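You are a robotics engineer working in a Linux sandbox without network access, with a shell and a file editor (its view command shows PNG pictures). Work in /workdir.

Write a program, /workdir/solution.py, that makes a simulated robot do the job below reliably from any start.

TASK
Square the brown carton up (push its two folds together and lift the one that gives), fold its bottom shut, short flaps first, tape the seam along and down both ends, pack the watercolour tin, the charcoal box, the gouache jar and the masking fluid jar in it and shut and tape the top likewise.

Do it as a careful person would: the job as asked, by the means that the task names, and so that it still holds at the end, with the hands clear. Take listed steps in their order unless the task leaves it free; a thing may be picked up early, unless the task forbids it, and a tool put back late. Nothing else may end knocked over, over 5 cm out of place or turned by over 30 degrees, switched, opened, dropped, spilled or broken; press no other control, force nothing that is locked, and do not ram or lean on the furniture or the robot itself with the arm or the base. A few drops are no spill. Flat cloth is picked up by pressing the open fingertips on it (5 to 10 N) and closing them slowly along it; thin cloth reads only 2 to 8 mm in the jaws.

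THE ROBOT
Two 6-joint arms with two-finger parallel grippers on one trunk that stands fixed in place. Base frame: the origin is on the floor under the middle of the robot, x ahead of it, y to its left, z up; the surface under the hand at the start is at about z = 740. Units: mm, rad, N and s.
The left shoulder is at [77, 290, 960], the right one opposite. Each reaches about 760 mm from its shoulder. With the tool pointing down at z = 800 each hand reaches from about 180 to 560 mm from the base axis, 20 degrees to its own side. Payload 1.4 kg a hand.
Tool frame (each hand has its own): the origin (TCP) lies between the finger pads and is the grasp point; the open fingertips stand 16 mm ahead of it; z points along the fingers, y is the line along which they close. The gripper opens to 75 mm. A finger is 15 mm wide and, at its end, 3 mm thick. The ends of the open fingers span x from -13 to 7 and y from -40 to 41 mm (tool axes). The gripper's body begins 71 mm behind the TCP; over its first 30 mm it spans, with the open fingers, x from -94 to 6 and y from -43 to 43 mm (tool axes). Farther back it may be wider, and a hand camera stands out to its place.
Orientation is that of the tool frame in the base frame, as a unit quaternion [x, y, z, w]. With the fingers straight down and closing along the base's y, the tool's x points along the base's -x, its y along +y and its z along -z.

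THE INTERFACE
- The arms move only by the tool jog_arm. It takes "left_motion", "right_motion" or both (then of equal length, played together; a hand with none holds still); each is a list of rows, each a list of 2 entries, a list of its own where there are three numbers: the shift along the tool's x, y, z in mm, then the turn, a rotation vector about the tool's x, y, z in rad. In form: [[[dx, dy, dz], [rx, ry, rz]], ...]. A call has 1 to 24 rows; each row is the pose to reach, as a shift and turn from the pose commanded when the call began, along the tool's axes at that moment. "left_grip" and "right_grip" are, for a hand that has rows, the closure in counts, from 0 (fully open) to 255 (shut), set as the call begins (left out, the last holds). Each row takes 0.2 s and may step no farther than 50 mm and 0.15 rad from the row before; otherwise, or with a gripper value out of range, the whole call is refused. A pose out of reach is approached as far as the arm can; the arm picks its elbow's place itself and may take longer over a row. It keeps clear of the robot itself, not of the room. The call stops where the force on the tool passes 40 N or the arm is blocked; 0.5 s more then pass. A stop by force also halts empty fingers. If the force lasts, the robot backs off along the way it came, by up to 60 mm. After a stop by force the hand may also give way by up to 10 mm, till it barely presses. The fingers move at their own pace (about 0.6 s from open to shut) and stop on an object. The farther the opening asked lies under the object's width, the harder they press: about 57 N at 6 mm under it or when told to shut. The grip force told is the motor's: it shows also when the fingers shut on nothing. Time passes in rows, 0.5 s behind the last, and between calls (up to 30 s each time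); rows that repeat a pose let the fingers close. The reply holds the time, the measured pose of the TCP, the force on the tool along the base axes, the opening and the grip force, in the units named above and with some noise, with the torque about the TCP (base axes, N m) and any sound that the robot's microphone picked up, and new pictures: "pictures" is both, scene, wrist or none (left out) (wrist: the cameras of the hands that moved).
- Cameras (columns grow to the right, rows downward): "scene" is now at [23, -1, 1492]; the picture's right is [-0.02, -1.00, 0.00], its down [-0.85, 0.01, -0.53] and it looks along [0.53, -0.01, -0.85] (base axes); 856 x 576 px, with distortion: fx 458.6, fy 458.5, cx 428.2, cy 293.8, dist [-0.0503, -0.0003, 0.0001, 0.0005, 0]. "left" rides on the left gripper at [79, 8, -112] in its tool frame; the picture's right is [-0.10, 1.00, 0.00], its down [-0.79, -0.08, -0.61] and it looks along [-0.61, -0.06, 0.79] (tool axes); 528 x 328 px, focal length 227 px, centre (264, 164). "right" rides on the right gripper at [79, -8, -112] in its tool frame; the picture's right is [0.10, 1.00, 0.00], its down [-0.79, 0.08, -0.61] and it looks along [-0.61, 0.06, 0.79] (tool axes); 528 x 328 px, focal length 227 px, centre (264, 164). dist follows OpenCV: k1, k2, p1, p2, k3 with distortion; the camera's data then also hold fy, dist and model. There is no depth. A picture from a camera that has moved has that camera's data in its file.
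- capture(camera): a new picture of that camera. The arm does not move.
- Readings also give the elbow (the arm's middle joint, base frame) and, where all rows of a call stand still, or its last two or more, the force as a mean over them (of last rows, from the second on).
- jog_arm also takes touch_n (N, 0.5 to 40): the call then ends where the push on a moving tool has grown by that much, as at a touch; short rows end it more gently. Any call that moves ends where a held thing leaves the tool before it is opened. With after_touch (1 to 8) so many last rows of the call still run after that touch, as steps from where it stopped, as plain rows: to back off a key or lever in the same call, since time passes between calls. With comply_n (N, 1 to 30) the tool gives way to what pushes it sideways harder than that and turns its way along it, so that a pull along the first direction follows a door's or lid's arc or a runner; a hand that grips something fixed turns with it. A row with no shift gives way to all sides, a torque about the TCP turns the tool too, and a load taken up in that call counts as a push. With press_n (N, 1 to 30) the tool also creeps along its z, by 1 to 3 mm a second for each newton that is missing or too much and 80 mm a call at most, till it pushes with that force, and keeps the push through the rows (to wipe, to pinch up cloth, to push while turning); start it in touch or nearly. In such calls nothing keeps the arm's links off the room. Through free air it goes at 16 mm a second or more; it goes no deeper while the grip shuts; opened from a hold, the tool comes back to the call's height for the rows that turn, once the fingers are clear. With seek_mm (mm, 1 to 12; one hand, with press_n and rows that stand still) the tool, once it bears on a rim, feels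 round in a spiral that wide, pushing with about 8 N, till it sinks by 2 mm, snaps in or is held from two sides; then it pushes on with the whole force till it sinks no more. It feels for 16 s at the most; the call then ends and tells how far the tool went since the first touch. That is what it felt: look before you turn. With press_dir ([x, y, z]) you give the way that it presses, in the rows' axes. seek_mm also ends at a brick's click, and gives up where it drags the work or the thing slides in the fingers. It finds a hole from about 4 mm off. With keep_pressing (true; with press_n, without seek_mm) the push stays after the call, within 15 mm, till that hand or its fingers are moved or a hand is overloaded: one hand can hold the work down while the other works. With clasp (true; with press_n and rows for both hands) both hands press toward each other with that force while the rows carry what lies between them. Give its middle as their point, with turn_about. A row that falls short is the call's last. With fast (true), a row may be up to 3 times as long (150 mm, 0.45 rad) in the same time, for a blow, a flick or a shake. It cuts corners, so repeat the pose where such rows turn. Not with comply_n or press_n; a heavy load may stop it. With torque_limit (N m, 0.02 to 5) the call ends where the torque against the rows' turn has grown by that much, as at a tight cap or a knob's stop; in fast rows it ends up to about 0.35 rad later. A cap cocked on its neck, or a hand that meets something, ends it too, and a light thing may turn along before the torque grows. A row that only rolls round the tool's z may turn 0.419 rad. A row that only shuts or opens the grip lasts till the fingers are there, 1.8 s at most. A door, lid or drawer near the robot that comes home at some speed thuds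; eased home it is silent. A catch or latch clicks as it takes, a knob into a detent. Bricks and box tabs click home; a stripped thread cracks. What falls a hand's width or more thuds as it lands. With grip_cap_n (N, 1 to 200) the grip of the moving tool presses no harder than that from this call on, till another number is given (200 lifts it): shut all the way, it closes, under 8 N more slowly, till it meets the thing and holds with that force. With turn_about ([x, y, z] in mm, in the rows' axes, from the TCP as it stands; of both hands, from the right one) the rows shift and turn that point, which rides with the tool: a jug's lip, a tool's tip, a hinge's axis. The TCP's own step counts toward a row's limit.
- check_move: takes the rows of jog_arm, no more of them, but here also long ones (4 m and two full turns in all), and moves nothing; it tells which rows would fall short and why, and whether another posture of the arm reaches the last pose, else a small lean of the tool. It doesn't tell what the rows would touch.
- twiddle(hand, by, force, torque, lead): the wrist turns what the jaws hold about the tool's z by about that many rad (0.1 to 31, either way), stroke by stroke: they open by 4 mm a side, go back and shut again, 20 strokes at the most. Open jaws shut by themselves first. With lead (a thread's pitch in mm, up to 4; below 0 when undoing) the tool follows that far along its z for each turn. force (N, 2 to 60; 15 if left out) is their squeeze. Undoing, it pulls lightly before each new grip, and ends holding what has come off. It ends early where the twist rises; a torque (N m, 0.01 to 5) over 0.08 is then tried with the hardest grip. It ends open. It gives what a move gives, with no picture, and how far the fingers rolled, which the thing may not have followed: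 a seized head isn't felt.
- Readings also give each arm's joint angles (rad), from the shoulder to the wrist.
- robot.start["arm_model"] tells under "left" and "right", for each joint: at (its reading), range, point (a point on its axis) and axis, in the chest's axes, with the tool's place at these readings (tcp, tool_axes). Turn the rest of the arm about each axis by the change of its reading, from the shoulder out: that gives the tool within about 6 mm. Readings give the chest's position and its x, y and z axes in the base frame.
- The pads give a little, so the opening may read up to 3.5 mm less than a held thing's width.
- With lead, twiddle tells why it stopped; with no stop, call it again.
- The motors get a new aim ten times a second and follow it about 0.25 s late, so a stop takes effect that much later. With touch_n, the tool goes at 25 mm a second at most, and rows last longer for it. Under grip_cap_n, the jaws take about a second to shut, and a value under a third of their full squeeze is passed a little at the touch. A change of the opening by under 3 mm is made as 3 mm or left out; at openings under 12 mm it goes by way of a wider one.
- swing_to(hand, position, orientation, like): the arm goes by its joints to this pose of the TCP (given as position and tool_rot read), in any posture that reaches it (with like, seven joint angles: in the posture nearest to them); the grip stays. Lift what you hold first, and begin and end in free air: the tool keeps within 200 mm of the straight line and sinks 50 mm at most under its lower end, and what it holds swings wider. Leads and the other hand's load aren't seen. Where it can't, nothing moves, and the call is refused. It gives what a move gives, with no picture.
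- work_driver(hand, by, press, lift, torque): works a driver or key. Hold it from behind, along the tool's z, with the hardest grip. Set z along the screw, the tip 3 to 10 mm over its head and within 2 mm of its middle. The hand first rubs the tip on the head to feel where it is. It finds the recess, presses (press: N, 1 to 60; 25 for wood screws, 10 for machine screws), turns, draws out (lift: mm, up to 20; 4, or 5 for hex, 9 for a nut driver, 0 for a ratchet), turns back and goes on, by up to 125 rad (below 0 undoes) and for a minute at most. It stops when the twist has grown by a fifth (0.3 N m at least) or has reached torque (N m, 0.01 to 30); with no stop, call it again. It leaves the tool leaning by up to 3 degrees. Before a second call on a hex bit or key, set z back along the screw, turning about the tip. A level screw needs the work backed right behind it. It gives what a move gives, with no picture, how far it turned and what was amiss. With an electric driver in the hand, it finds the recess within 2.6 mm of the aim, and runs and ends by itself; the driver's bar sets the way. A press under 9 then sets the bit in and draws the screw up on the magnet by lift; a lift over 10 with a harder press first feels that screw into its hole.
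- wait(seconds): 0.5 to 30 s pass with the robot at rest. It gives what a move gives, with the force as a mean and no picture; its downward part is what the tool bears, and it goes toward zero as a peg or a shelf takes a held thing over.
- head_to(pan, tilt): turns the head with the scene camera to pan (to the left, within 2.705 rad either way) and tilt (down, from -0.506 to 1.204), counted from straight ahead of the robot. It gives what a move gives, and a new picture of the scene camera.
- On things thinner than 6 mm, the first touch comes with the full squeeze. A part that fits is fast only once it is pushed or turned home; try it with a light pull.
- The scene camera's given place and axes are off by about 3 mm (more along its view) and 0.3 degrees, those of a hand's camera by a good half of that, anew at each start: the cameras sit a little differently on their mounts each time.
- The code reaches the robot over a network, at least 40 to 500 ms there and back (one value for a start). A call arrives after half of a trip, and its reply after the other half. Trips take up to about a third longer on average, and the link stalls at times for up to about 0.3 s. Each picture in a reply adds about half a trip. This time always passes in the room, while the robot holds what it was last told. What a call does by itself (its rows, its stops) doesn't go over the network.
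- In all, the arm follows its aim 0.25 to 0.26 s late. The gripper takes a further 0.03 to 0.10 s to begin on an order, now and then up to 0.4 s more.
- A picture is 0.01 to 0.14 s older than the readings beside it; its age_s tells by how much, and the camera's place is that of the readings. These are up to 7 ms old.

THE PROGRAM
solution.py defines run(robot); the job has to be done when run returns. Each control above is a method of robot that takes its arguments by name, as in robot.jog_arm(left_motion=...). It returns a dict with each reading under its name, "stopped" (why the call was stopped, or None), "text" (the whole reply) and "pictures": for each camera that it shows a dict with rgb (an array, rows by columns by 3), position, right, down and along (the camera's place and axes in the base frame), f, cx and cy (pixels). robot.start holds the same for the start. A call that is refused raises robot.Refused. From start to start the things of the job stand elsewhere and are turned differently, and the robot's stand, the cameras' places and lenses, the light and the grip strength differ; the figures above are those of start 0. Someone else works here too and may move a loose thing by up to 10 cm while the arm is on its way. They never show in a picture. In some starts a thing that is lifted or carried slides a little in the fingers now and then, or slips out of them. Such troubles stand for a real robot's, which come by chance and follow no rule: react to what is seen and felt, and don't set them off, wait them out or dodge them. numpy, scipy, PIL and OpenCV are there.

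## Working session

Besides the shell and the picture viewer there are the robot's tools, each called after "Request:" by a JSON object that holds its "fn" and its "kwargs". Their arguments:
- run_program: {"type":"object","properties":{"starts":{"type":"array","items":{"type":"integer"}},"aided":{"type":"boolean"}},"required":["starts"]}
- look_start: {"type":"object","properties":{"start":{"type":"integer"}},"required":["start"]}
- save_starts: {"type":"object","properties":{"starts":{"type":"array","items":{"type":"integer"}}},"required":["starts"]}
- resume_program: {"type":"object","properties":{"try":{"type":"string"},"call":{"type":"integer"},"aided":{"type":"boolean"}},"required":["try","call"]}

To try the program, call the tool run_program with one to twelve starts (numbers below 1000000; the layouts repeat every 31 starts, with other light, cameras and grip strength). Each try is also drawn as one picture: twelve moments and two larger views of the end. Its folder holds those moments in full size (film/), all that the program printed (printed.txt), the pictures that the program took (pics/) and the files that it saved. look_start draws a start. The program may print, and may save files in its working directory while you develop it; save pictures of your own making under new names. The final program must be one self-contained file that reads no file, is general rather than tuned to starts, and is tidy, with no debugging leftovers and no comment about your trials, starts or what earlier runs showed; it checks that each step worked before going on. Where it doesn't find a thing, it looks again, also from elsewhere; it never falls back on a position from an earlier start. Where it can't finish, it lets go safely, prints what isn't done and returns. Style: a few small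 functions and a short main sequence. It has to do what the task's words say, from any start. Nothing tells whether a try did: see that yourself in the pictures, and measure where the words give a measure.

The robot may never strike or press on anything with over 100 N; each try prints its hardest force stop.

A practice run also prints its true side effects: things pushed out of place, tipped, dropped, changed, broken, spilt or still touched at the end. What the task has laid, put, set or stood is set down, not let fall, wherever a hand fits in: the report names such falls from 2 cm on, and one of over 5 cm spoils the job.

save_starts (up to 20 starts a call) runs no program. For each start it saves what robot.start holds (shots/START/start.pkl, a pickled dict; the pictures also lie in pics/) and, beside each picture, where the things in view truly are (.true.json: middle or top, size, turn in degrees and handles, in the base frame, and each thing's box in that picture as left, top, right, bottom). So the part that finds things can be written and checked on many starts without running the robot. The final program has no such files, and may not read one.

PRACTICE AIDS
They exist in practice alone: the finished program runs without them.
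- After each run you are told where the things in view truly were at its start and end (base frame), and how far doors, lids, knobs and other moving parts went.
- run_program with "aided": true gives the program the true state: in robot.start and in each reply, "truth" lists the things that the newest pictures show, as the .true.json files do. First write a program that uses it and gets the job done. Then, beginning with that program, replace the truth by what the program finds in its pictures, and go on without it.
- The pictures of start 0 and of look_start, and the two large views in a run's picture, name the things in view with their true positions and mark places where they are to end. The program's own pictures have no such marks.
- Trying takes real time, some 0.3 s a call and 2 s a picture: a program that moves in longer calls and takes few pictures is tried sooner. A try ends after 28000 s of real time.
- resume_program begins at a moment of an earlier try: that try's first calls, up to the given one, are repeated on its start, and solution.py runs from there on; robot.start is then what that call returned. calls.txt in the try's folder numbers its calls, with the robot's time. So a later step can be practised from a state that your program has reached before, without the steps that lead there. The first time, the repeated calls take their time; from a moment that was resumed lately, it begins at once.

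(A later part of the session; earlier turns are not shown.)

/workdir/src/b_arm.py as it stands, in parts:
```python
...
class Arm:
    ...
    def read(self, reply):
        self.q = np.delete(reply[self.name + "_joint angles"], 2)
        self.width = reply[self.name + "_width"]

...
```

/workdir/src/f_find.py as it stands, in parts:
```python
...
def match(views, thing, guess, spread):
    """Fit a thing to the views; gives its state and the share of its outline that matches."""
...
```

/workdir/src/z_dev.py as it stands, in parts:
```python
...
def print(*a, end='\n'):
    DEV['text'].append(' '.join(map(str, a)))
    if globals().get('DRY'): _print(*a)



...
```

View /workdir/runs/074_start0/film.png

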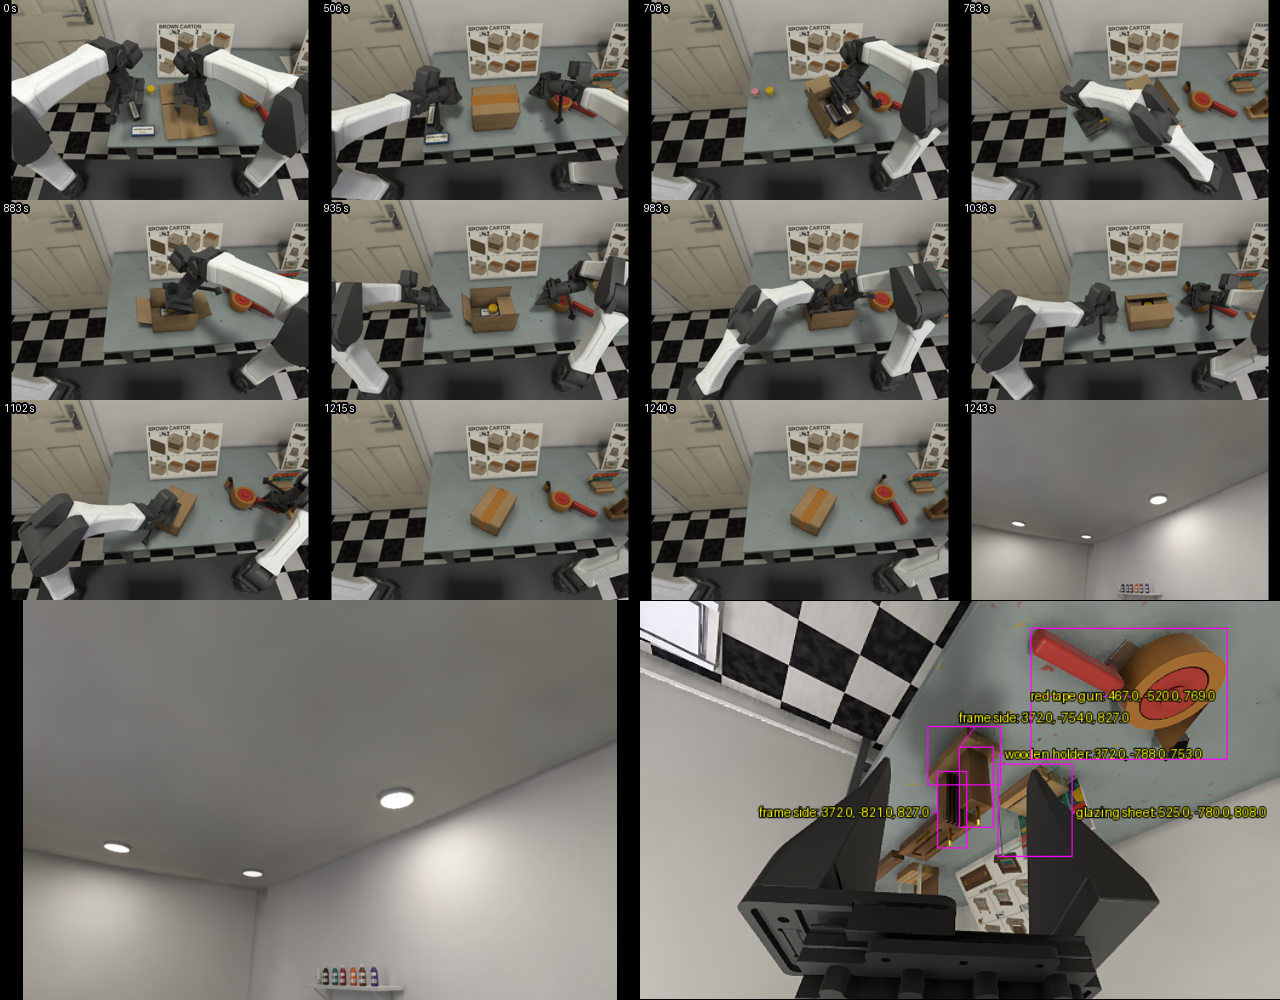

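```bash
cd /workdir; for n in 27 19 22; do echo "== $n"; sed -n '/^STEP 4/,/^tape_seam/p' runs/074_start$n/log.txt | cut -c1-150; done
```

```text
== 27
STEP 4 tape_seam
  carry 0 #155 | l p 392,66,891 off -3,-7,7 deg -1,-1,-3 F 0,7,-1 w 12 | r p 432,-164,883 off 5,-2,-1 deg -1,-1,-2 F 0,-7,-1 w 11
  carry 0 #156 | l p 371,61,892 off 1,-7,8 deg -2,-1,-2 F -1,7,-2 w 12 | r p 453,-158,883 off 4,-1,-1 deg -1,-1,-1 F 2,-6,0 w 11
  carry 0 #157 | l p 349,48,893 off 2,-8,7 deg -2,-1,-2 F -5,7,-3 w 12 | r p 472,-148,883 off 3,-2,-1 deg 0,0,-2 F 2,-6,0 w 11
  carry 0 #158 | l p 329,34,889 off 2,-9,3 deg -1,-1,-2 F -6,7,-1 w 12 | r p 491,-134,883 off 3,-2,-1 deg -1,0,-1 F 3,-5,1 w 11
  carry 0 #159 | l p 314,13,890 off 4,-11,3 deg -2,-1,-2 F -7,5,1 w 12 | r p 508,-114,882 off 5,-1,-1 deg -1,0,-1 F 4,-2,0 w 11
  carry 0 #160 | l p 314,15,890 off 4,-9,8 deg -2,-1,0 F -7,4,5 w 12 | r p 507,-113,882 off 4,0,4 deg 0,-1,0 F 7,-4,3 w 11
  gun 0 #187 b_f:49 f_f:48 l_f:90 lw:87 r_f:89 [405.0, -39.0, 906.0] -33.0 tilt 90
  gun 0 #187 | l p 221,593,1008 off 1,2,-1 deg 0,0,0 F 0,-1,-1 w 75 | r p 426,-467,801 off 1,0,-2 deg 0,0,0 F 0,0,-6 w 22
  roll #202 -114,-45,10 -> -3,-117,-47 
  roll #203 -114,-45,10 -> -2,-113,-47 
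  roll #204 -114,-16,10 -> -3,-114,-23 rip
  roll #207 -114,-45,10 -> 1,-117,-48 
  roll #208 -114,-45,10 -> 1,-111,-47 
  roll #209 -114,-16,10 -> -1,-112,-23 rip
  roll #210 -114,-8,10 -> -1,-116,-15 
  roll #211 -114,-4,10 -> 0,-115,-11 
  roll #212 -114,0,10 -> -1,-115,-10 
  roll #213 -114,4,10 -> 0,-115,-1 
  roll #214 -114,8,10 -> 0,-115,4 
  roll #215 -114,12,10 -> -1,-115,5 
  roll #216 -114,16,10 -> 0,-110,12 
  roll #217 -114,20,10 -> -1,-109,14 
  roll #218 -104,13,5 -> 1,-111,11 
  roll #219 -101,12,5 -> -8,-114,-6 
  roll #220 -15,12,-10 -> 4,-32,19 rip
  roll #226 50,12,-30 -> 4,50,19 rip, rip, rip, rip
  roll #227 90,12,-56 -> 1,86,15 rip, rip
  roll #229 -104,13,5 -> 1,-110,12 
  roll #230 -101,12,5 -> -12,-113,-9 
  roll #231 -15,12,-10 -> -48,-78,-21 rip
  roll #232 50,12,-30 -> -76,3,-23 snap
  roll #233 90,12,-56 -> -24,70,3 
  roll #234 94,12,-56 -> -6,89,7 
  roll #235 94,-1,-56 -> -1,87,9 
  roll #236 114,-5,-56 -> -5,96,9 
  roll #237 114,-5,-56 -> -21,82,9 
  roll #238 114,-16,-56 -> -29,72,7 
  roll #239 114,-27,-56 -> -29,67,7 
  roll #240 114,-38,-56 -> -30,62,5 
  roll #241 114,-48,-56 -> -32,59,2 
  roll #242 114,-8,-56 -> -21,83,7 
  roll #243 114,-5,-56 -> -33,72,8 
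  roll #244 114,-16,-56 -> -37,63,6 
  roll #245 114,-27,-56 -> -40,58,5 
  roll #246 114,-38,-56 -> -41,54,4 
  roll #247 114,-48,-56 -> -43,49,2 
  roll #248 114,-8,-56 -> -23,80,8 
  roll #249 114,-5,-56 -> -44,62,9 
  roll #250 114,-16,-56 -> -47,55,8 
  roll #251 114,-27,-56 -> -50,50,7 
  roll #252 114,-38,-56 -> -59,41,1 
  roll #253 114,-48,-56 -> -61,38,-1 
  roll #254 114,-8,-56 -> -23,78,11 
tape_seam: the tape doesn't stick
== 19
STEP 4 tape_seam
  carry 0 #200 | l p 391,70,885 off -3,-3,1 deg -1,0,-2 F 1,7,-1 w 11 | r p 431,-163,883 off 4,-1,-1 deg -1,0,-1 F -1,-7,-1 w 11
  carry 0 #201 | l p 369,60,889 off 0,-7,4 deg -1,-1,-2 F 0,7,-1 w 11 | r p 455,-159,883 off 6,-3,-1 deg -1,-1,-2 F 2,-6,0 w 11
  carry 0 #202 | l p 346,51,887 off -1,-6,2 deg -1,-1,-2 F -4,7,-2 w 11 | r p 473,-148,883 off 4,-2,-1 deg -1,0,-1 F 2,-6,1 w 11
  carry 0 #203 | l p 326,38,884 off 0,-4,-2 deg -1,0,-1 F -6,7,-2 w 11 | r p 491,-132,884 off 3,-1,0 deg -1,0,-1 F 3,-5,0 w 11
  carry 0 #204 | l p 312,16,886 off 1,-8,0 deg -1,0,-2 F -7,5,0 w 11 | r p 507,-114,883 off 4,0,-1 deg -1,-1,-1 F 3,-3,0 w 11
  carry 0 #205 | l p 311,19,885 off 0,-5,3 deg -1,0,0 F -7,5,3 w 11 | r p 506,-112,882 off 3,1,4 deg 0,-2,0 F 7,-6,4 w 11
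  gun 0 #233 b_f:49 f_f:48 l_f:91 lw:87 r_f:90 [409.0, -38.0, 906.0] -32.0 tilt 90
  gun 0 #233 | l p 215,591,1004 off 1,2,-4 deg 0,0,0 F -1,0,0 w 75 | r p 410,-506,802 off 2,-1,-1 deg 0,0,0 F 1,0,-5 w 22
  roll #248 -114,-45,10 -> -1,-117,-45 
  roll #249 -114,-45,10 -> -1,-113,-47 
  roll #250 -114,-16,10 -> -1,-114,-21 rip
  roll #253 -114,-45,10 -> -2,-116,-48 
  roll #254 -114,-45,10 -> -1,-112,-47 
  roll #255 -114,-16,10 -> -3,-112,-21 rip
  roll #256 -114,-8,10 -> -4,-115,-16 
  roll #257 -114,-4,10 -> -3,-116,-9 
  roll #258 -114,0,10 -> -3,-116,-6 
  roll #259 -114,4,10 -> -3,-115,-4 
  roll #260 -114,8,10 -> -3,-115,2 
  roll #261 -114,12,10 -> -2,-113,7 
  roll #262 -114,16,10 -> -3,-109,13 
  roll #263 -114,20,10 -> -5,-104,16 
  roll #264 -104,13,5 -> -1,-101,17 
  roll #265 -101,12,5 -> -1,-101,16 rip
  roll #266 -15,12,-10 -> 0,-14,16 rip, rip
  roll #272 50,12,-30 -> 1,53,15 rip, rip, rip, rip
  roll #273 90,12,-56 -> -1,88,13 rip, rip
  roll #275 -104,13,5 -> 0,-110,13 rip
  roll #276 -101,12,5 -> -12,-114,-12 
  roll #277 -15,12,-10 -> -46,-77,-21 rip
  roll #278 50,12,-30 -> -83,-16,-16 
  roll #279 90,12,-56 -> -21,71,8 snap
  roll #280 94,12,-56 -> -7,88,11 
  roll #281 98,12,-56 -> -4,95,11 
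  roll #282 102,12,-56 -> -4,98,11 
  roll #283 106,12,-56 -> -3,104,10 
  roll #284 110,12,-56 -> -3,106,10 
  roll #285 114,12,-56 -> -2,111,10 
  roll #286 118,12,-56 -> -2,116,11 
  roll #287 122,12,-56 -> -1,119,11 
  roll #288 126,12,-56 -> -1,124,11 
  roll #289 130,12,-56 -> -1,128,11 
  roll #290 134,12,-56 -> 2,136,12 
  roll #291 134,-1,-56 -> 2,131,11 
  roll #292 114,-5,-56 -> -5,100,11 
  roll #293 114,-5,-56 -> -19,79,11 
  roll #294 114,-16,-56 -> -25,69,9 
  roll #295 114,-27,-56 -> -26,64,7 
  roll #296 114,-38,-56 -> -26,60,7 
  roll #297 114,-48,-56 -> -27,57,6 
  roll #298 114,-8,-56 -> -19,78,10 
  roll #299 114,-5,-56 -> -31,67,10 
  roll #300 114,-16,-56 -> -33,61,8 
  roll #301 114,-27,-56 -> -35,55,7 
  roll #302 114,-38,-56 -> -36,51,6 
  roll #303 114,-48,-56 -> -37,48,6 
  roll #304 114,-8,-56 -> -19,78,11 
  roll #305 114,-5,-56 -> -40,58,14 
  roll #306 114,-16,-56 -> -44,52,8 
  roll #307 114,-27,-56 -> -45,48,7 
  roll #308 114,-38,-56 -> -46,43,6 
  roll #309 114,-48,-56 -> -48,40,5 
  roll #310 114,-8,-56 -> -20,78,11 
tape_seam: the tape doesn't stick
== 22
STEP 4 tape_seam
  carry 0 #235 | l p 391,-11,885 off 2,-3,0 deg -1,-1,-2 F 0,6,-2 w 12 | r p 438,-244,885 off 5,-1,1 deg -1,-1,-1 F 0,-5,0 w 12
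  carry 0 #236 | l p 369,-22,887 off 1,-6,2 deg -1,-1,-2 F -3,7,-2 w 12 | r p 461,-240,885 off 5,-3,1 deg -1,-1,-1 F 2,-5,0 w 12
  carry 0 #237 | l p 352,-31,887 off 3,-3,2 deg -1,0,-1 F -5,9,0 w 12 | r p 481,-229,885 off 5,-2,2 deg 0,-1,-1 F 2,-7,2 w 12
  carry 0 #238 | l p 335,-48,889 off 3,-5,2 deg -1,-1,-1 F -7,7,-1 w 12 | r p 502,-215,885 off 7,-1,1 deg 0,-1,-1 F 5,-5,2 w 11
  carry 0 #239 | l p 324,-67,890 off 5,-7,4 deg -1,-1,-1 F -8,8,1 w 12 | r p 518,-200,886 off 8,-2,3 deg 0,-1,-1 F 5,-4,1 w 11
  carry 0 #240 | l p 322,-67,890 off 3,-6,8 deg -2,-1,0 F -8,5,4 w 12 | r p 519,-197,885 off 8,1,6 deg 2,-3,-1 F 10,-6,5 w 11
  gun 0 #267 b_f:48 f_f:48 l_f:91 lw:87 r_f:88 [415.0, -130.0, 906.0] -32.0 tilt 90
  gun 0 #267 | l p 224,574,1001 off 0,-2,-1 deg 0,0,0 F 1,1,1 w 75 | r p 430,-564,798 off 0,1,-5 deg 0,0,0 F 0,1,-5 w 22
  roll #283 -114,-45,10 -> -3,-118,-51 rip
  roll #284 -114,-45,10 -> -2,-115,-50 
  roll #285 -114,-16,10 -> -2,-116,-24 rip
  roll #286 -114,-8,10 -> -2,-118,-17 
  roll #287 -114,-4,10 -> -2,-118,-12 
  roll #288 -114,0,10 -> -2,-118,-9 
  roll #289 -114,4,10 -> -2,-118,-5 
  roll #290 -114,8,10 -> -2,-118,-2 
  roll #291 -114,12,10 -> -3,-112,8 
  roll #292 -114,16,10 -> -6,-100,13 
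  roll #293 -104,13,5 -> -1,-96,13 
  roll #294 -101,12,5 -> -1,-97,11 rip
  roll #295 -15,12,-10 -> -3,-9,11 rip, rip, rip
  roll #301 50,12,-30 -> -1,55,10 rip, rip, rip, rip
  roll #302 90,12,-56 -> -2,89,7 rip, rip
  roll #303 94,12,-56 -> 0,94,9 
  roll #304 98,12,-56 -> 0,98,8 
  roll #305 98,-1,-56 -> 3,95,8 
  roll #306 114,-5,-56 -> -3,100,7 
  roll #307 114,-5,-56 -> -21,86,8 
  roll #308 114,-16,-56 -> -28,76,7 
  roll #309 114,-27,-56 -> -27,72,6 
  roll #310 114,-38,-56 -> -26,69,5 
  roll #311 114,-48,-56 -> -26,65,4 
  roll #312 114,-8,-56 -> -22,85,7 
  roll #313 114,-5,-56 -> -36,74,8 
  roll #314 114,-16,-56 -> -37,68,7 snap
  roll #315 114,-27,-56 -> -38,64,6 
  roll #316 114,-38,-56 -> -38,59,5 
  roll #317 114,-48,-56 -> -38,56,4 
  roll #318 114,-8,-56 -> -23,85,8 
  roll #319 114,-5,-56 -> -42,70,11 
  roll #320 114,-16,-56 -> -48,60,7 
  roll #321 114,-27,-56 -> -48,56,7 
  roll #322 114,-38,-56 -> -49,52,6 
  roll #323 114,-48,-56 -> -50,48,5 
  roll #324 114,-8,-56 -> -23,83,8 
tape_seam: the tape doesn't stick
```

```bash
cd /workdir; for n in 0 ; do echo "== $n"; sed -n '/^STEP 4/,/^STEP 5/p' runs/074_start$n/log.txt | cut -c1-150; done; cat x/core.py x/lg.py
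```

```text
== 0
STEP 4 tape_seam
  carry 0 #224 | l p 393,4,889 off -3,-7,5 deg -1,-1,-3 F 0,6,-1 w 12 | r p 435,-226,884 off 7,-2,1 deg -1,-1,-2 F 0,-6,0 w 12
  carry 0 #225 | l p 368,-3,890 off -3,-8,5 deg -2,0,-2 F -1,6,-2 w 12 | r p 455,-220,885 off 5,-1,1 deg 0,-1,-1 F 1,-6,1 w 12
  carry 0 #226 | l p 345,-15,890 off -3,-9,4 deg -2,-1,-2 F -5,7,-3 w 12 | r p 473,-210,884 off 2,-1,0 deg 0,0,-1 F 2,-6,1 w 12
  carry 0 #227 | l p 325,-30,888 off -2,-9,2 deg -2,0,-1 F -6,8,1 w 12 | r p 491,-195,885 off 3,-1,1 deg 0,-1,-1 F 3,-5,1 w 12
  carry 0 #228 | l p 310,-50,890 off -1,-10,3 deg -2,0,-2 F -6,6,0 w 12 | r p 507,-176,884 off 4,1,1 deg 0,0,-1 F 4,-3,1 w 12
  carry 0 #229 | l p 309,-49,890 off -1,-10,8 deg -2,-1,-1 F -8,5,3 w 12 | r p 506,-175,884 off 3,1,6 deg 0,-1,0 F 8,-6,3 w 11
  gun 0 #257 b_f:47 f_f:48 l_f:89 lw:87 r_f:90 [407.0, -100.0, 906.0] -32.0 tilt 90
  gun 0 #257 | l p 210,594,1011 off -4,-1,-1 deg 0,0,0 F -1,0,-1 w 74 | r p 415,-561,797 off 1,1,-6 deg 0,0,0 F 0,1,-5 w 22
  roll #272 -114,-45,10 -> -1,-121,-48 
  roll #273 -114,-45,10 -> 0,-116,-47 rip
  roll #274 -114,-16,10 -> -2,-113,-22 rip
  roll #275 -114,-8,10 -> -1,-120,-16 
  roll #276 -114,-4,10 -> -1,-120,-14 
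  roll #277 -114,0,10 -> -2,-121,-6 
  roll #278 -114,4,10 -> -2,-120,-3 
  roll #279 -114,8,10 -> -1,-118,1 
  roll #280 -114,12,10 -> -2,-114,6 
  roll #281 -114,16,10 -> -4,-102,12 
  roll #282 -104,13,5 -> -2,-98,13 
  roll #283 -101,12,5 -> -3,-98,10 rip
  roll #284 -15,12,-10 -> -2,-11,11 rip, rip, rip
  roll #290 50,12,-30 -> -2,55,12 rip, rip, rip, rip
  roll #291 90,12,-56 -> 0,88,12 rip, rip
  roll #292 94,12,-56 -> -1,91,12 
  roll #293 98,12,-56 -> 0,96,12 
  roll #294 102,12,-56 -> 2,107,9 
  roll #295 106,12,-56 -> 3,116,-2 
  roll #296 106,-1,-56 -> 0,114,-13 
  roll #297 114,-5,-56 -> -5,114,-17 
  roll #298 114,-5,-56 -> -6,110,-15 
  roll #299 114,-16,-56 -> -7,110,-23 rip
  roll #300 114,-27,-56 -> -7,110,-35 
  roll #301 114,-38,-56 -> -7,110,-46 rip
  roll #302 114,-48,-56 -> -7,111,-55 
  roll #303 114,-8,-56 -> -6,111,-15 
  roll #304 135,-20,-56 -> -4,135,-29 
  parted 0 #306 b_f:90 f_f:90 l_f:90 lw:87 r_f:90 [407.0, -96.0, 906.0] -32.0 tilt 90
  parted 0 #306 | l p 423,-36,927 off -1,-1,2 deg -2,0,-1 F -1,0,14 w 0 | r p 529,-171,1172 off 2,-2,-12 deg 0,2,-1 F -4,1,-6 w 22
  heard ['rip', 'rip', 'snap']
   judge 0.87 412,-93,58,87,92,92,90,90,1
   judge 0.82 411,-93,58,87,92,92,90,50,1
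   judge 0.77 411,-94,58,87,92,92,50,90,1
   judge 0.71 411,-93,58,87,92,92,50,50,1
  carton [411.6 -93.1  58.2  86.9  92.   92.   90.   90.    1. ]
  true #316 b_f:90 f_f:90 l_f:90 lw:87 r_f:90 [408.0, -89.0, 906.0] -32.0 tilt 90
SNAP 5 316 t=482
STEP 5 swivel 0
# offline import of the program's parts
import glob,sys,pickle,json
for _f in sorted(glob.glob('/workdir/src/[a-z]_*.py')): exec(compile(open(_f).read(),_f,'exec'))
from PIL import Image,ImageDraw
print=_print
def loadpic(f):
    f=f[:-4] if f.endswith('.png') else f
    c=json.load(open(f+'.json')); c['rgb']=np.array(Image.open(f+'.png').convert('RGB')); return c
def devlog(run): return pickle.load(open((glob.glob(f'/workdir/runs/{run}')+glob.glob(f'/workdir/runs/{run}_*'))[0]+'/dev.pkl','rb'))
def rundir(run): return (glob.glob(f'/workdir/runs/{run}')+glob.glob(f'/workdir/runs/{run}_*'))[0]
def sheet(ims,cols,out='/workdir/x/a.png',scale=1):
    ims=[cv2.resize(i,None,fx=scale,fy=scale,interpolation=cv2.INTER_AREA) if scale!=1 else i for i in ims]
    ims=[np.dstack([i]*3) if i.ndim==2 else i for i in ims]
    h,w=max(i.shape[0] for i in ims),max(i.shape[1] for i in ims); S=np.zeros((h*-(-len(ims)//cols),w*cols,3),np.uint8)
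    for k,i in enumerate(ims): S[k//cols*h:k//cols*h+i.shape[0],k%cols*w:k%cols*w+i.shape[1]]=i
    Image.fromarray(S).save(out)
SURVEY=(0,1,2,3,4,5,7,8,10,12,14,19)
def truths(log):
    T={}
    for l in log:
        for t in l[3].get('truth',[]): T[t['name'].replace('brown carton ','')]=t
    return T
def true_states(T):
    o={}
    t=T['inside']; m=np.array([*t['top'][:2],0.])+45*heading(t['yaw']+90,0)+70*heading(t['yaw'],0); o['carton']=[m[0],m[1],t['yaw']+90]
    for k,n,d in (('gun','red tape gun',0),('watercolour tin',)*2+(90,),('charcoal box',)*2+(90,),('gouache jar',)*2+(0,),('masking fluid jar',)*2+(0,),('leaflet','carton leaflet',90)):
        if n in T: o[k]=[*T[n]['centre'][:2],T[n]['yaw']+d]
    return o
def draw(rgb,view,camera,parts,colour=None,k=1):
    places=outline(view,camera,parts)
    for p in view.project(points_at(parts,places),camera): cv2.circle(rgb,tuple(np.int32((p+.5)*k)),1,(0,255,0),-1)
def arms_at(reading):
    arms=Arm('left'),Arm('right')
    for a in arms: a.read(reading)
    return arms
def pictures(d):
    log=pickle.load(open(d+'/dev.pkl','rb'))['log']; out=[]; last=None
    F=[f for f in sorted(glob.glob(d+'/pics/*.png'),key=lambda f:int(os.path.basename(f).split('_')[0])) if not os.path.basename(f).startswith('000')]
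    for n,name,kw,r in log:
        if 'left_width' in r: last=r
        if name in ('capture','head_to'):
            f=F.pop(0); assert f.endswith(kw.get('camera','scene')+'.png'),(f,kw); out.append((n,kw.get('camera','scene'),f,last,r))
    return out,log
def survey_pics(s,run='063'):
    P,log=pictures(f'/workdir/runs/{run}_start{s}')
    return [(c,loadpic(f),last) for n,c,f,last,r in P],truths(log)
def fake(n):
    st=pickle.load(open(f'/workdir/shots/{n}/start.pkl','rb')); tr=pickle.load(open('/workdir/x/lay.pkl','rb'))[n]
    class Ro: start=st
    rig=Rig(Ro()); fx,ly=tr['edges']; rig.front=50*round(fx/50); rig.left_edge=50*round(ly/50)
    if n in (6,15,17,20,27): rig.front,rig.left_edge={6:(250,250),15:(200,150),17:(250,200),20:(250,150),27:(350,350)}[n]
    tr.setdefault('gun',[rig.front+220,rig.left_edge-790,10]); tr['tape gun']=tr['gun']
    for k,t in rig.things.items(): t.state[:3]=tr[k]; rig.known.add(k)
    l=tr.get('leaflet',[rig.front+480,tr['carton'][1],0]); sheet_=spot(*l)@shift(-96)
    rig.fixed+=[Box(sheet_@Ry(29.5),(-4,200),(-215,215),(-10,310)),Box(np.eye(4),(rig.front+85,1200),(-1500,rig.left_edge-960),(0,930))]
    rig.fixed[1].span[0,1]=180
    for a in rig.arms: a.q=ASIDE.copy(); a.anchor()
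    rig.back=at(sheet_,patch([0],(-210,210),0))[:,0].min(); rig.gun_home=rig.things['tape gun'].frame
    rig.work=spot(max(410,rig.front+70),np.clip(rig.gun_home[1,3]+420,-125,-40))
    return rig
# lg.py RUN_startN from to : calls with readings
import sys,pickle,numpy as np
L=pickle.load(open(f'/workdir/runs/{sys.argv[1]}/dev.pkl','rb'))['log']
a,b=int(sys.argv[2]),int(sys.argv[3]); I=lambda v:','.join('%d'%round(x) for x in v)
for n,name,kw,r in L:
    if a<=n<=b:
        o=f'{n} {name} {kw or ""}'
        if 'clock' in r: o+=f" t{r['clock']:.0f}"+''.join(f" | {h[0]} {I(r[h+'_position'])} F {I(r[h+'_contact_force'])} w{r[h+'_width']:.1f} g{r[h+'_grip_force']:.0f}" for h in ('left','right') if h+'_position' in r and (len(sys.argv)<5 or h[0] in sys.argv[4]))
        print(o,r.get('heard') or '',r.get('stopped') or '')
```

```bash
cd /workdir; echo "== 0"; sed -n '/^STEP 15/,/^STEP 16/p' runs/074_start0/log.txt | grep -v 'longs [1-8]' | cut -c1-140; echo "== 11"; sed -n '/^STEP 15/,/^STEP 16/p' runs/074_start11/log.txt | grep -v 'longs [1-8]'| cut -c1-140
```

```text
== 0
STEP 15 fold_flaps
   judge 0.96 397,-92,1,93,-57,-57,0,0,3
   judge 0.70 398,-92,0,93,-57,-57,50,50,3
   judge 0.71 398,-92,0,93,-57,-57,50,0,3
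   judge 0.96 397,-92,1,93,-57,-57,0,50,3
  shorts 0 #602 b_f:90 f_f:90 l_f:89 ltf:-26 lw:87 r_f:89 rtf:160 [397.0, -87.0, 748.0] -90.0 tilt 90
  shorts 0 #602 | l p 409,-9,809 off 3,2,6 deg 1,0,1 F -2,-1,1 w 0 | r p 392,-173,797 off -13,2,-6 deg 0,3,0 F -3,2,1 w 0
  shorts 1 #607 b_f:90 f_f:90 l_f:89 ltf:-26 lw:87 r_f:89 rtf:85 [397.0, -87.0, 748.0] -90.0 tilt 90
  shorts 1 #607 | l p 414,-16,948 off 7,-2,8 deg 0,-1,1 F -1,-1,-1 w 0 | r p 401,-168,938 off -4,3,-2 deg 1,1,0 F 0,1,-1 w 0
   judge 0.77 397,-92,0,93,92,92,0,0,3
   judge 0.00 397,-93,0,93,92,-57,0,0,3
   judge 0.82 397,-92,0,93,-57,92,0,0,3
   judge 0.00 397,-93,0,93,-57,-57,0,0,3
fold_flaps: a flap doesn't stay as it was bent
   judge 0.82 397,-92,0,93,-57,92,0,0,3
   judge 0.00 397,-92,0,93,-57,92,50,50,3
   judge 0.00 397,-92,0,93,-57,92,50,0,3
   judge 0.73 397,-92,0,93,-57,92,0,50,3
  shorts 0 #632 b_f:90 f_f:90 l_f:89 ltf:11 lw:87 r_f:89 rtf:127 [397.0, -87.0, 748.0] -90.0 tilt 90
  shorts 0 #632 | l p 408,23,793 off 2,34,-11 deg 6,2,2 F -2,2,0 w 0 | r p 400,-197,798 off -3,-22,-5 deg -3,2,-2 F -1,0,1 w 0
fold_flaps: the short flaps don't go down
   judge 0.83 407,-171,2,93,-57,92,0,0,3
   judge 0.00 396,-93,-1,93,-57,92,50,50,3
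   judge 0.00 396,-93,-1,93,-57,92,50,0,3
   judge 0.75 407,-171,3,93,-57,92,0,50,3
  shorts 0 #656 b_f:90 f_f:90 l_f:89 ltf:161 lw:87 r_f:89 rtf:165 [406.0, -165.0, 748.0] -88.0 tilt 90
  shorts 0 #656 | l p 410,-92,800 off -1,-4,-3 deg 0,1,0 F -2,0,2 w 0 | r p 410,-258,799 off -8,-5,-4 deg -2,2,-1 F 0,4,4 w 0
  shorts 1 #661 b_f:90 f_f:90 l_f:89 ltf:92 lw:87 r_f:89 rtf:93 [406.0, -165.0, 748.0] -88.0 tilt 90
  shorts 1 #661 | l p 411,-94,925 off 0,-2,-15 deg 2,0,0 F 0,0,-1 w 0 | r p 418,-248,936 off 0,1,-4 deg -3,1,-1 F 0,1,-1 w 0
   judge 1.00 406,-171,2,92,92,92,0,0,3
   judge 0.80 406,-172,3,92,92,-57,0,0,3
   judge 0.83 406,-170,2,93,-57,92,0,0,3
   judge 0.63 406,-171,3,93,-57,-57,0,0,3
  longs 0 #672 b_f:90 f_f:90 ftf:5 l_f:89 ltf:92 lw:87 r_f:89 rtf:93 [406.0, -165.0, 748.0] -88.0 tilt 90
  longs 0 #672 | l p 329,-171,914 off 2,-1,4 deg -1,-1,0 F -3,2,0 w 0 | r p 486,-174,908 off 4,-2,-1 deg -1,-1,0 F 3,-1,0 w 0
  longs 90 #680 b_f:90 btf:90 f_f:90 ftf:90 l_f:89 ltf:90 lw:87 r_f:89 rtf:93 [406.0, -165.0, 748.0] -88.0 tilt 90
  longs 90 #680 | l p 388,-158,862 off -1,-6,3 deg -1,-1,-1 F -1,0,6 w 0 | r p 419,-194,856 off -1,-3,-3 deg -1,1,-1 F -1,0,6 w 0
  longs 92 #681 b_f:90 btf:90 f_f:90 ftf:90 l_f:89 ltf:90 lw:87 r_f:89 rtf:93 [406.0, -165.0, 748.0] -88.0 tilt 90
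  longs 92 #681 | l p 388,-157,861 off -1,-5,4 deg -1,-1,-1 F -1,0,8 w 0 | r p 424,-193,857 off 4,-3,0 deg -1,-1,-1 F -1,0,5 w 0
   judge 1.00 403,-172,1,92,92,92,50,50,3
   judge 0.90 403,-172,1,93,92,92,50,0,3
   judge 0.76 404,-172,1,92,92,92,0,50,3
   judge 0.66 404,-172,1,93,92,92,0,0,3
  carton [ 403.1 -171.9    1.4   92.2   92.    92.    50.    50.     3. ]
  true #686 b_f:90 btf:49 f_f:90 ftf:48 l_f:89 ltf:90 lw:87 r_f:89 rtf:93 [406.0, -165.0, 748.0] -88.0 tilt 90
SNAP 16 686 t=1029
STEP 16 tape_seam
== 11
STEP 15 fold_flaps
   judge 0.97 414,-99,0,93,-57,-57,0,0,3
   judge 0.74 414,-99,0,93,-57,-57,50,50,3
   judge 0.74 414,-99,0,93,-57,-57,50,0,3
   judge 0.98 414,-99,0,93,-57,-57,0,50,3
  shorts 0 #689 b_f:89 f_f:90 l_f:89 ltf:160 lw:87 r_f:89 rtf:163 [416.0, -103.0, 748.0] -90.0 tilt 90
  shorts 0 #689 | l p 433,-25,780 off 11,-7,-23 deg 0,-3,0 F -2,-1,3 w 0 | r p 417,-186,800 off -4,-3,-4 deg 0,1,0 F -2,2,0 w 0
fold_flaps: the short flaps don't go down
   judge 0.64 415,-119,0,93,-57,-57,0,0,3
   judge 0.00 414,-100,0,93,-57,-57,50,50,3
   judge 0.00 414,-100,0,93,-57,-57,50,0,3
   judge 0.64 415,-119,0,93,-57,-57,0,50,3
  shorts 0 #712 b_f:89 f_f:90 l_f:89 ltf:163 lw:87 r_f:89 rtf:166 [416.0, -103.0, 748.0] -90.0 tilt 90
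  shorts 0 #712 | l p 418,-33,795 off -5,5,-8 deg 2,1,1 F -2,-4,5 w 0 | r p 412,-208,801 off -9,-6,-3 deg -2,3,-1 F -4,6,4 w 0
  shorts 1 #717 b_f:89 f_f:90 l_f:89 ltf:96 lw:87 r_f:89 rtf:98 [416.0, -103.0, 748.0] -90.0 tilt 90
  shorts 1 #717 | l p 426,-35,918 off 3,6,-22 deg 6,1,2 F 1,-1,0 w 0 | r p 421,-205,935 off -1,-6,-5 deg -4,1,-2 F 0,0,-1 w 0
   judge 1.00 414,-118,0,93,92,92,0,0,3
   judge 0.80 414,-119,0,93,92,-57,0,0,3
   judge 0.79 414,-118,0,93,-57,92,0,0,3
   judge 0.64 414,-119,0,93,-57,-57,0,0,3
  longs 0 #728 b_f:89 f_f:90 ftf:4 l_f:89 ltf:96 lw:87 r_f:89 rtf:98 [416.0, -103.0, 748.0] -90.0 tilt 90
  longs 0 #728 | l p 338,-115,910 off 4,1,1 deg 0,-1,1 F -3,2,0 w 0 | r p 492,-121,909 off 4,0,0 deg -1,0,0 F 4,-1,0 w 0
  longs 90 #736 b_f:89 btf:90 f_f:90 ftf:90 l_f:89 ltf:96 lw:87 r_f:89 rtf:98 [416.0, -103.0, 748.0] -90.0 tilt 90
  longs 90 #736 | l p 394,-102,859 off -2,-3,0 deg 0,-1,-1 F -2,0,7 w 0 | r p 424,-144,857 off -3,-6,-2 deg -1,1,0 F -1,0,6 w 0
  longs 92 #737 b_f:89 btf:90 f_f:90 ftf:90 l_f:89 ltf:96 lw:87 r_f:89 rtf:98 [416.0, -103.0, 748.0] -90.0 tilt 90
  longs 92 #737 | l p 395,-103,859 off -2,-4,2 deg 0,-1,-1 F -1,-1,8 w 0 | r p 427,-143,857 off 1,-5,-1 deg -1,0,0 F 1,-1,6 w 0
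   judge 1.00 415,-118,-2,93,92,92,50,50,3
   judge 0.91 416,-118,-2,93,92,92,50,0,3
   judge 0.76 417,-119,-2,93,92,92,0,50,3
   judge 0.67 417,-119,-2,93,92,92,0,0,3
  carton [ 415.4 -118.3   -2.    92.8   92.    92.    50.    50.     3. ]
  true #742 b_f:89 btf:48 f_f:90 ftf:49 l_f:89 ltf:96 lw:87 r_f:89 rtf:98 [416.0, -103.0, 748.0] -90.0 tilt 90
SNAP 16 742 t=1194
STEP 16 tape_seam
```

```bash
cd /workdir; echo "== 12"; sed -n '/^STEP 3/,/^fold_flaps/p' runs/074_start12/log.txt | cut -c1-140; for n in 0 3 8 11 19 22 27; do grep -E 'shorts [01] #[0-9]+ [bfl_]' runs/074_start$n/log.txt | cut -c1-110; done
```

```text
== 12
STEP 3 fold_flaps
   judge 0.81 441,-127,2,86,0,0,0,0,1
   judge 0.67 442,-127,2,86,0,0,50,50,1
   judge 0.68 441,-127,2,86,0,0,50,0,1
   judge 0.81 441,-127,2,86,0,0,0,50,1
  shorts 0 #146 l_f:163 lw:87 r_f:162 [449.0, -125.0, 906.0] -88.0 tilt 90
  shorts 0 #146 | l p 441,-43,870 off -4,1,-1 deg 0,1,0 F -3,0,0 w 0 | r p 448,-211,869 off -3,-3,-2 deg -1,1,-1 F -1,3,3 w 0
  shorts 1 #151 l_f:93 lw:87 r_f:93 [448.0, -125.0, 906.0] -89.0 tilt 90
  shorts 1 #151 | l p 449,-48,1009 off 3,-1,0 deg 0,0,0 F 1,-3,0 w 0 | r p 453,-206,1007 off 1,-2,-2 deg -1,0,0 F -2,1,-1 w 0
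   judge 0.79 448,-129,1,88,92,92,0,0,1
   judge 0.00 440,-126,2,86,92,-57,0,0,1
   judge 0.00 440,-126,2,86,-57,92,0,0,1
   judge 0.00 440,-126,2,86,-57,-57,0,0,1
  longs 0 #162 b_f:3 f_f:3 l_f:90 lw:87 r_f:87 [441.0, -126.0, 906.0] -89.0 tilt 90
  longs 0 #162 | l p 365,-128,976 off -2,-1,-1 deg 0,0,0 F -4,2,0 w 0 | r p 522,-130,978 off 2,0,1 deg 0,0,0 F 5,0,1 w 0
  longs 8 #163 b_f:11 f_f:7 l_f:90 lw:87 r_f:87 [446.0, -125.0, 906.0] -91.0 tilt 90
  longs 8 #163 | l p 374,-124,976 off 0,2,-1 deg 0,0,1 F -6,2,0 w 0 | r p 513,-132,979 off 1,0,1 deg 0,0,0 F 7,0,2 w 0
  longs 18 #164 b_f:22 f_f:11 l_f:90 lw:87 r_f:87 [449.0, -126.0, 906.0] -92.0 tilt 90
  longs 18 #164 | l p 380,-124,975 off -3,-1,-2 deg 0,0,0 F -8,4,1 w 0 | r p 501,-133,974 off -1,1,-2 deg 0,0,0 F 7,0,3 w 0
  longs 30 #165 b_f:33 f_f:15 l_f:90 lw:88 r_f:87 [453.0, -128.0, 906.0] -93.0 tilt 90
  longs 30 #165 | l p 388,-124,974 off -7,-3,1 deg 0,0,0 F -9,3,3 w 0 | r p 491,-135,969 off 0,2,-4 deg 0,0,0 F 7,1,2 w 0
  longs 42 #166 b_f:37 f_f:29 l_f:90 lw:87 r_f:88 [453.0, -128.0, 906.0] -93.0 tilt 90
  longs 42 #166 | l p 400,-124,969 off -5,-6,2 deg -1,0,-1 F -10,1,3 w 0 | r p 488,-139,967 off 6,0,0 deg 0,-2,0 F 8,2,2 w 0
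  longs 55 #167 b_f:50 f_f:59 l_f:90 lw:87 r_f:88 [451.0, -128.0, 906.0] -93.0 tilt 90
  longs 55 #167 | l p 433,-107,963 off 19,9,5 deg 0,-3,2 F -4,3,4 w 0 | r p 475,-141,959 off 3,1,0 deg 0,-1,1 F 7,1,4 w 0
  longs 68 #168 b_f:34 f_f:47 ftf:5 l_f:90 lw:88 r_f:87 [400.0, -124.0, 906.0] -102.0 tilt 90
  longs 68 #168 | l p 432,-102,938 off 11,12,-10 deg 2,-1,3 F 1,0,6 w 0 | r p 454,-143,945 off -11,1,-2 deg 1,3,1 F 4,1,4 w 0
  longs 80 #169 b_f:36 f_f:48 ftf:3 l_f:90 lw:88 r_f:87 [400.0, -125.0, 906.0] -101.0 tilt 90
  longs 80 #169 | l p 428,-107,936 off 2,4,0 deg 1,0,1 F 2,2,8 w 0 | r p 455,-145,944 off -6,1,7 deg 1,1,0 F 1,1,9 w 0
  longs 90 #170 b_f:36 f_f:49 l_f:90 lw:88 r_f:87 [404.0, -126.0, 906.0] -101.0 tilt 90
  longs 90 #170 | l p 433,-109,937 off 5,1,9 deg -1,-1,1 F 3,3,9 w 0 | r p 460,-147,943 off 1,1,16 deg 1,-1,0 F -2,-1,16 w 0
  longs 92 #171 b_f:36 f_f:50 l_f:90 lw:88 r_f:87 [404.0, -126.0, 906.0] -101.0 tilt 90
  longs 92 #171 | l p 432,-109,936 off 4,1,11 deg -1,-1,1 F 3,4,12 w 0 | r p 460,-147,942 off 2,1,17 deg 1,-1,0 F -3,-1,22 w 0
fold_flaps: the long flaps don't go down
  shorts 0 #184 btf:3 l_f:161 lw:87 r_f:163 [418.0, -97.0, 906.0] -88.0 tilt 90
  shorts 1 #189 l_f:88 lw:87 r_f:88 [418.0, -95.0, 906.0] -89.0 tilt 90
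  shorts 0 #602 b_f:90 f_f:90 l_f:89 ltf:-26 lw:87 r_f:89 rtf:160 [397.0, -87.0, 748.0] -90.0 tilt 90
  shorts 1 #607 b_f:90 f_f:90 l_f:89 ltf:-26 lw:87 r_f:89 rtf:85 [397.0, -87.0, 748.0] -90.0 tilt 90
  shorts 0 #632 b_f:90 f_f:90 l_f:89 ltf:11 lw:87 r_f:89 rtf:127 [397.0, -87.0, 748.0] -90.0 tilt 90
  shorts 0 #656 b_f:90 f_f:90 l_f:89 ltf:161 lw:87 r_f:89 rtf:165 [406.0, -165.0, 748.0] -88.0 tilt 90
  shorts 1 #661 b_f:90 f_f:90 l_f:89 ltf:92 lw:87 r_f:89 rtf:93 [406.0, -165.0, 748.0] -88.0 tilt 90
  shorts 0 #150 l_f:163 lw:90 r_f:164 [418.0, -126.0, 906.0] -93.0 tilt 90
  shorts 1 #155 l_f:90 lw:88 r_f:89 [418.0, -125.0, 906.0] -93.0 tilt 90
  shorts 0 #189 l_f:165 lw:87 r_f:161 [427.0, -119.0, 906.0] -89.0 tilt 90
  shorts 1 #194 l_f:95 lw:87 r_f:95 [427.0, -119.0, 906.0] -90.0 tilt 90
  shorts 0 #144 l_f:164 lw:87 r_f:162 [434.0, -104.0, 906.0] -84.0 tilt 90
  shorts 1 #149 l_f:94 lw:87 r_f:94 [434.0, -104.0, 906.0] -84.0 tilt 90
  shorts 0 #689 b_f:89 f_f:90 l_f:89 ltf:160 lw:87 r_f:89 rtf:163 [416.0, -103.0, 748.0] -90.0 tilt 90
  shorts 0 #712 b_f:89 f_f:90 l_f:89 ltf:163 lw:87 r_f:89 rtf:166 [416.0, -103.0, 748.0] -90.0 tilt 90
  shorts 1 #717 b_f:89 f_f:90 l_f:89 ltf:96 lw:87 r_f:89 rtf:98 [416.0, -103.0, 748.0] -90.0 tilt 90
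  shorts 0 #160 l_f:163 lw:88 r_f:163 [418.0, -37.0, 906.0] -90.0 tilt 90
  shorts 1 #165 l_f:91 lw:87 r_f:90 [416.0, -37.0, 906.0] -89.0 tilt 90
  shorts 0 #194 l_f:164 lw:88 r_f:163 [414.0, -120.0, 904.0] -90.0 tilt 88
  shorts 1 #199 l_f:91 lw:88 r_f:88 [414.0, -120.0, 904.0] -90.0 tilt 88
  shorts 0 #115 btf:4 l_f:163 lw:87 r_f:161 [412.0, -37.0, 906.0] -88.0 tilt 90
  shorts 1 #120 l_f:96 lw:87 r_f:96 [410.0, -37.0, 906.0] -88.0 tilt 90
```

```bash
cd /workdir; cat > x/t5.py <<'E'
import re,sys,glob
for d in sorted(glob.glob('runs/%s_start*'%sys.argv[1])):
    L=open(d+'/log.txt').read().split('\n'); out=''
    for i,l in enumerate(L):
        m=re.match(r'  longs (\d+) #\d+ (?!\|)(.*)',l)
        if m:
            g=dict(re.findall(r'(\w+):(-?\d+)',m[2])); top=' 748.0' in l or ' 747.0' in l or ' 749.0' in l
            k=('btf','ftf','ltf','rtf') if top else ('b_f','f_f','l_f','r_f')
            F=re.findall(r'F (-?\d+),(-?\d+),(-?\d+)',L[i+1]); F=[round((int(a)**2+int(b)**2+int(c)**2)**.5) for a,b,c in F]
            if m[1]=='0': out+=f"\n{d[9:]} {'top' if top else 'bot'} shorts {g.get(k[2])},{g.get(k[3])}: "
            elif int(m[1])<90: out+=f"[{m[1]}] {g.get(k[0],0)}/{g.get(k[1],0)} F{F[0]},{F[1]} "
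    print(out,end='')
E
python3 x/t5.py 074
```

```text
start0 bot shorts 88,88: [8] 12/8 F6,6 [18] 24/11 F8,6 [30] 34/20 F10,9 [42] 36/32 F9,7 [55] 46/67 F6,6 [68] 67/81 F5,7 [80] 77/86 F4,7 
start0 top shorts 92,93: [8] 8/12 F6,6 [18] 12/21 F9,5 [30] 22/32 F9,5 [42] 53/36 F6,7 [55] 74/39 F4,7 [68] 79/52 F6,8 [80] 90/90 F5,7 
start11 bot shorts 92,91: [8] 11/6 F5,7 [18] 19/12 F8,7 [30] 34/16 F9,8 [42] 36/30 F9,8 [55] 42/68 F6,7 [68] 58/77 F5,8 [80] 78/83 F5,7 
start11 top shorts 96,98: [8] 7/12 F5,7 [18] 12/20 F8,7 [30] 16/33 F10,6 [42] 33/35 F9,7 [55] 69/40 F6,8 [68] 78/64 F5,6 [80] 84/90 F5,6 
start12 bot shorts 90,87: [8] 11/7 F6,7 [18] 22/11 F9,8 [30] 33/15 F10,7 [42] 37/29 F10,8 [55] 50/59 F6,8 [68] 34/47 F6,6 [80] 36/48 F8,9 
start19 bot shorts 91,90: [8] 12/8 F6,5 [18] 25/12 F7,7 [30] 35/15 F10,7 [42] 38/33 F9,8 [55] 50/62 F6,9 [68] 72/76 F6,6 [80] 90/84 F6,4 
start22 bot shorts 91,88: [8] 10/7 F5,6 [18] 14/12 F7,7 [30] 27/21 F9,6 [42] 34/43 F7,7 [55] 37/65 F6,7 [68] 57/74 F6,9 [80] 67/81 F6,9 
start27 bot shorts 90,89: [8] 13/8 F6,6 [18] 24/11 F7,8 [30] 34/14 F9,9 [42] 36/30 F9,9 [55] 50/56 F6,8 [68] 77/79 F5,6 [80] 90/85 F6,3 
start3 bot shorts 90,89: [8] 10/8 F6,7 [18] 22/14 F8,7 [30] 35/22 F9,6 [42] 38/38 F8,7 [55] 41/67 F5,6 [68] 56/76 F5,9 [80] 67/85 F6,8 
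start8 bot shorts 92,88: [8] 10/9 F6,7 [18] 19/14 F9,7 [30] 34/26 F9,7 [42] 36/47 F7,8 [55] 38/68 F7,7 [68] 55/75 F7,8 [80] 67/85 F6,10 
```

```bash
cd /workdir; sed -n '/^STEP 4/,/^STEP 6/p' runs/074_start11/log.txt | grep -v roll | cut -c1-140 | head -50
```

```text
STEP 4 tape_seam
  carry 0 #184 | l p 399,8,886 off 0,-3,2 deg 0,0,-2 F 1,6,-1 w 11 | r p 459,-221,883 off 5,-2,0 deg -1,0,-2 F 0,-6,0 w 11
tape_seam: a move ended early: stopped in row 3 (left hand): the arm was blocked (hand on something outside); the commanded pose is now the 
tape_seam: a move ended early: stopped in row 2 (left hand): the arm was blocked (hand on something outside); the commanded pose is now the 
  carry 0 #222 | l p 352,-8,885 off 0,-1,-1 deg 0,0,-1 F -5,8,-1 w 11 | r p 488,-199,881 off -2,0,-3 deg 0,1,-1 F 2,-5,0 w 11
  carry 0 #223 | l p 340,-15,884 off -1,-1,-2 deg 0,-1,-1 F -6,8,0 w 11 | r p 491,-195,881 off -3,-1,-2 deg 0,1,0 F 2,-5,0 w 11
  carry 0 #224 | l p 331,-21,885 off 0,0,-1 deg 0,0,-1 F -6,8,-1 w 11 | r p 495,-189,880 off -3,-1,-3 deg 0,1,0 F 2,-4,0 w 11
  carry 0 #225 | l p 321,-34,887 off -1,-4,0 deg 0,-1,-2 F -7,8,0 w 11 | r p 501,-182,880 off -1,0,-4 deg -1,1,0 F 3,-5,0 w 11
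  carry 0 #226 | l p 312,-41,887 off 0,-3,0 deg -1,0,-1 F -7,7,-1 w 11 | r p 503,-176,882 off -2,0,-2 deg 0,0,0 F 3,-4,0 w 11
  carry 0 #227 | l p 312,-39,884 off 0,-1,3 deg 0,0,-1 F -9,6,4 w 11 | r p 503,-174,878 off -2,1,-1 deg 0,0,0 F 7,-5,2 w 11
  gun 0 #240 b_f:47 f_f:47 l_f:90 lw:87 r_f:88 [411.0, -108.0, 906.0] -32.0 tilt 90
  gun 0 #240 | l p 282,-18,943 off 2,-1,-1 deg 0,-1,-1 F -1,2,0 w 12 | r p 504,-569,792 off -5,4,-11 deg 1,2,0 F 0,0,-6 w 22
  parted 0 #289 b_f:90 f_f:90 l_f:90 lw:87 r_f:90 [410.0, -108.0, 906.0] -33.0 tilt 90
  parted 0 #289 | l p 422,-37,926 off -2,-1,0 deg -1,2,0 F 0,0,13 w 0 | r p 530,-173,1170 off 3,-3,-13 deg 0,3,-1 F -4,1,-8 w 22
  heard ['rip', 'rip', 'snap']
   judge 0.84 410,-98,58,86,92,92,90,90,1
   judge 0.81 408,-97,58,84,92,92,90,50,1
   judge 0.74 410,-99,58,86,92,92,50,90,1
   judge 0.69 408,-97,57,84,92,92,50,50,1
  carton [409.7 -98.3  57.9  86.3  92.   92.   90.   90.    1. ]
  true #299 b_f:90 f_f:90 l_f:90 lw:87 r_f:90 [409.0, -102.0, 906.0] -33.0 tilt 90
SNAP 5 299 t=483
STEP 5 swivel 0
swivel: a move ended early: stopped in row 3 (left hand): the arm was blocked (hand on something outside); the commanded pose is now the mea
swivel: a move ended early: stopped in row 3 (left hand): the arm was blocked (hand on something outside); the commanded pose is now the mea
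swivel: a move ended early: stopped in row 2 (left hand): the arm was blocked (hand on something outside); the commanded pose is now the mea
  carry 0 #369 | l p 340,30,883 off -2,6,-2 deg 1,0,0 F -4,7,1 w 11 | r p 440,-186,887 off -2,5,3 deg 2,-1,2 F 5,-8,-1 w 12
  carry 0 #370 | l p 355,31,882 off -3,7,-2 deg 1,0,1 F -4,8,2 w 11 | r p 431,-195,887 off -3,5,3 deg 2,-1,2 F 5,-8,-1 w 12
  carry 0 #371 | l p 373,29,883 off -1,6,-2 deg 1,0,1 F -4,10,2 w 11 | r p 424,-204,887 off -2,5,4 deg 1,0,1 F 3,-9,-1 w 12
  carry 0 #372 | l p 392,25,882 off 2,5,-2 deg 1,0,2 F -3,10,1 w 11 | r p 416,-211,889 off -1,4,6 deg 1,-1,2 F 3,-9,0 w 12
  carry 0 #373 | l p 407,20,883 off 0,3,-1 deg 0,0,1 F -4,10,3 w 11 | r p 407,-219,887 off -1,3,4 deg 1,-1,1 F 3,-9,-1 w 12
  carry 0 #374 | l p 407,17,882 off -1,0,3 deg 0,0,0 F -1,9,3 w 11 | r p 409,-221,882 off 1,1,4 deg 1,-1,0 F 0,-10,1 w 12
  carton [ 409.5 -101.4   -0.    86.3   92.    92.    90.    90.     1. ]
  true #377 b_f:90 f_f:90 l_f:90 lw:87 r_f:89 [413.0, -104.0, 904.0] -90.0 tilt 88
SNAP 6 377 t=603
STEP 6 tip_over 2
```

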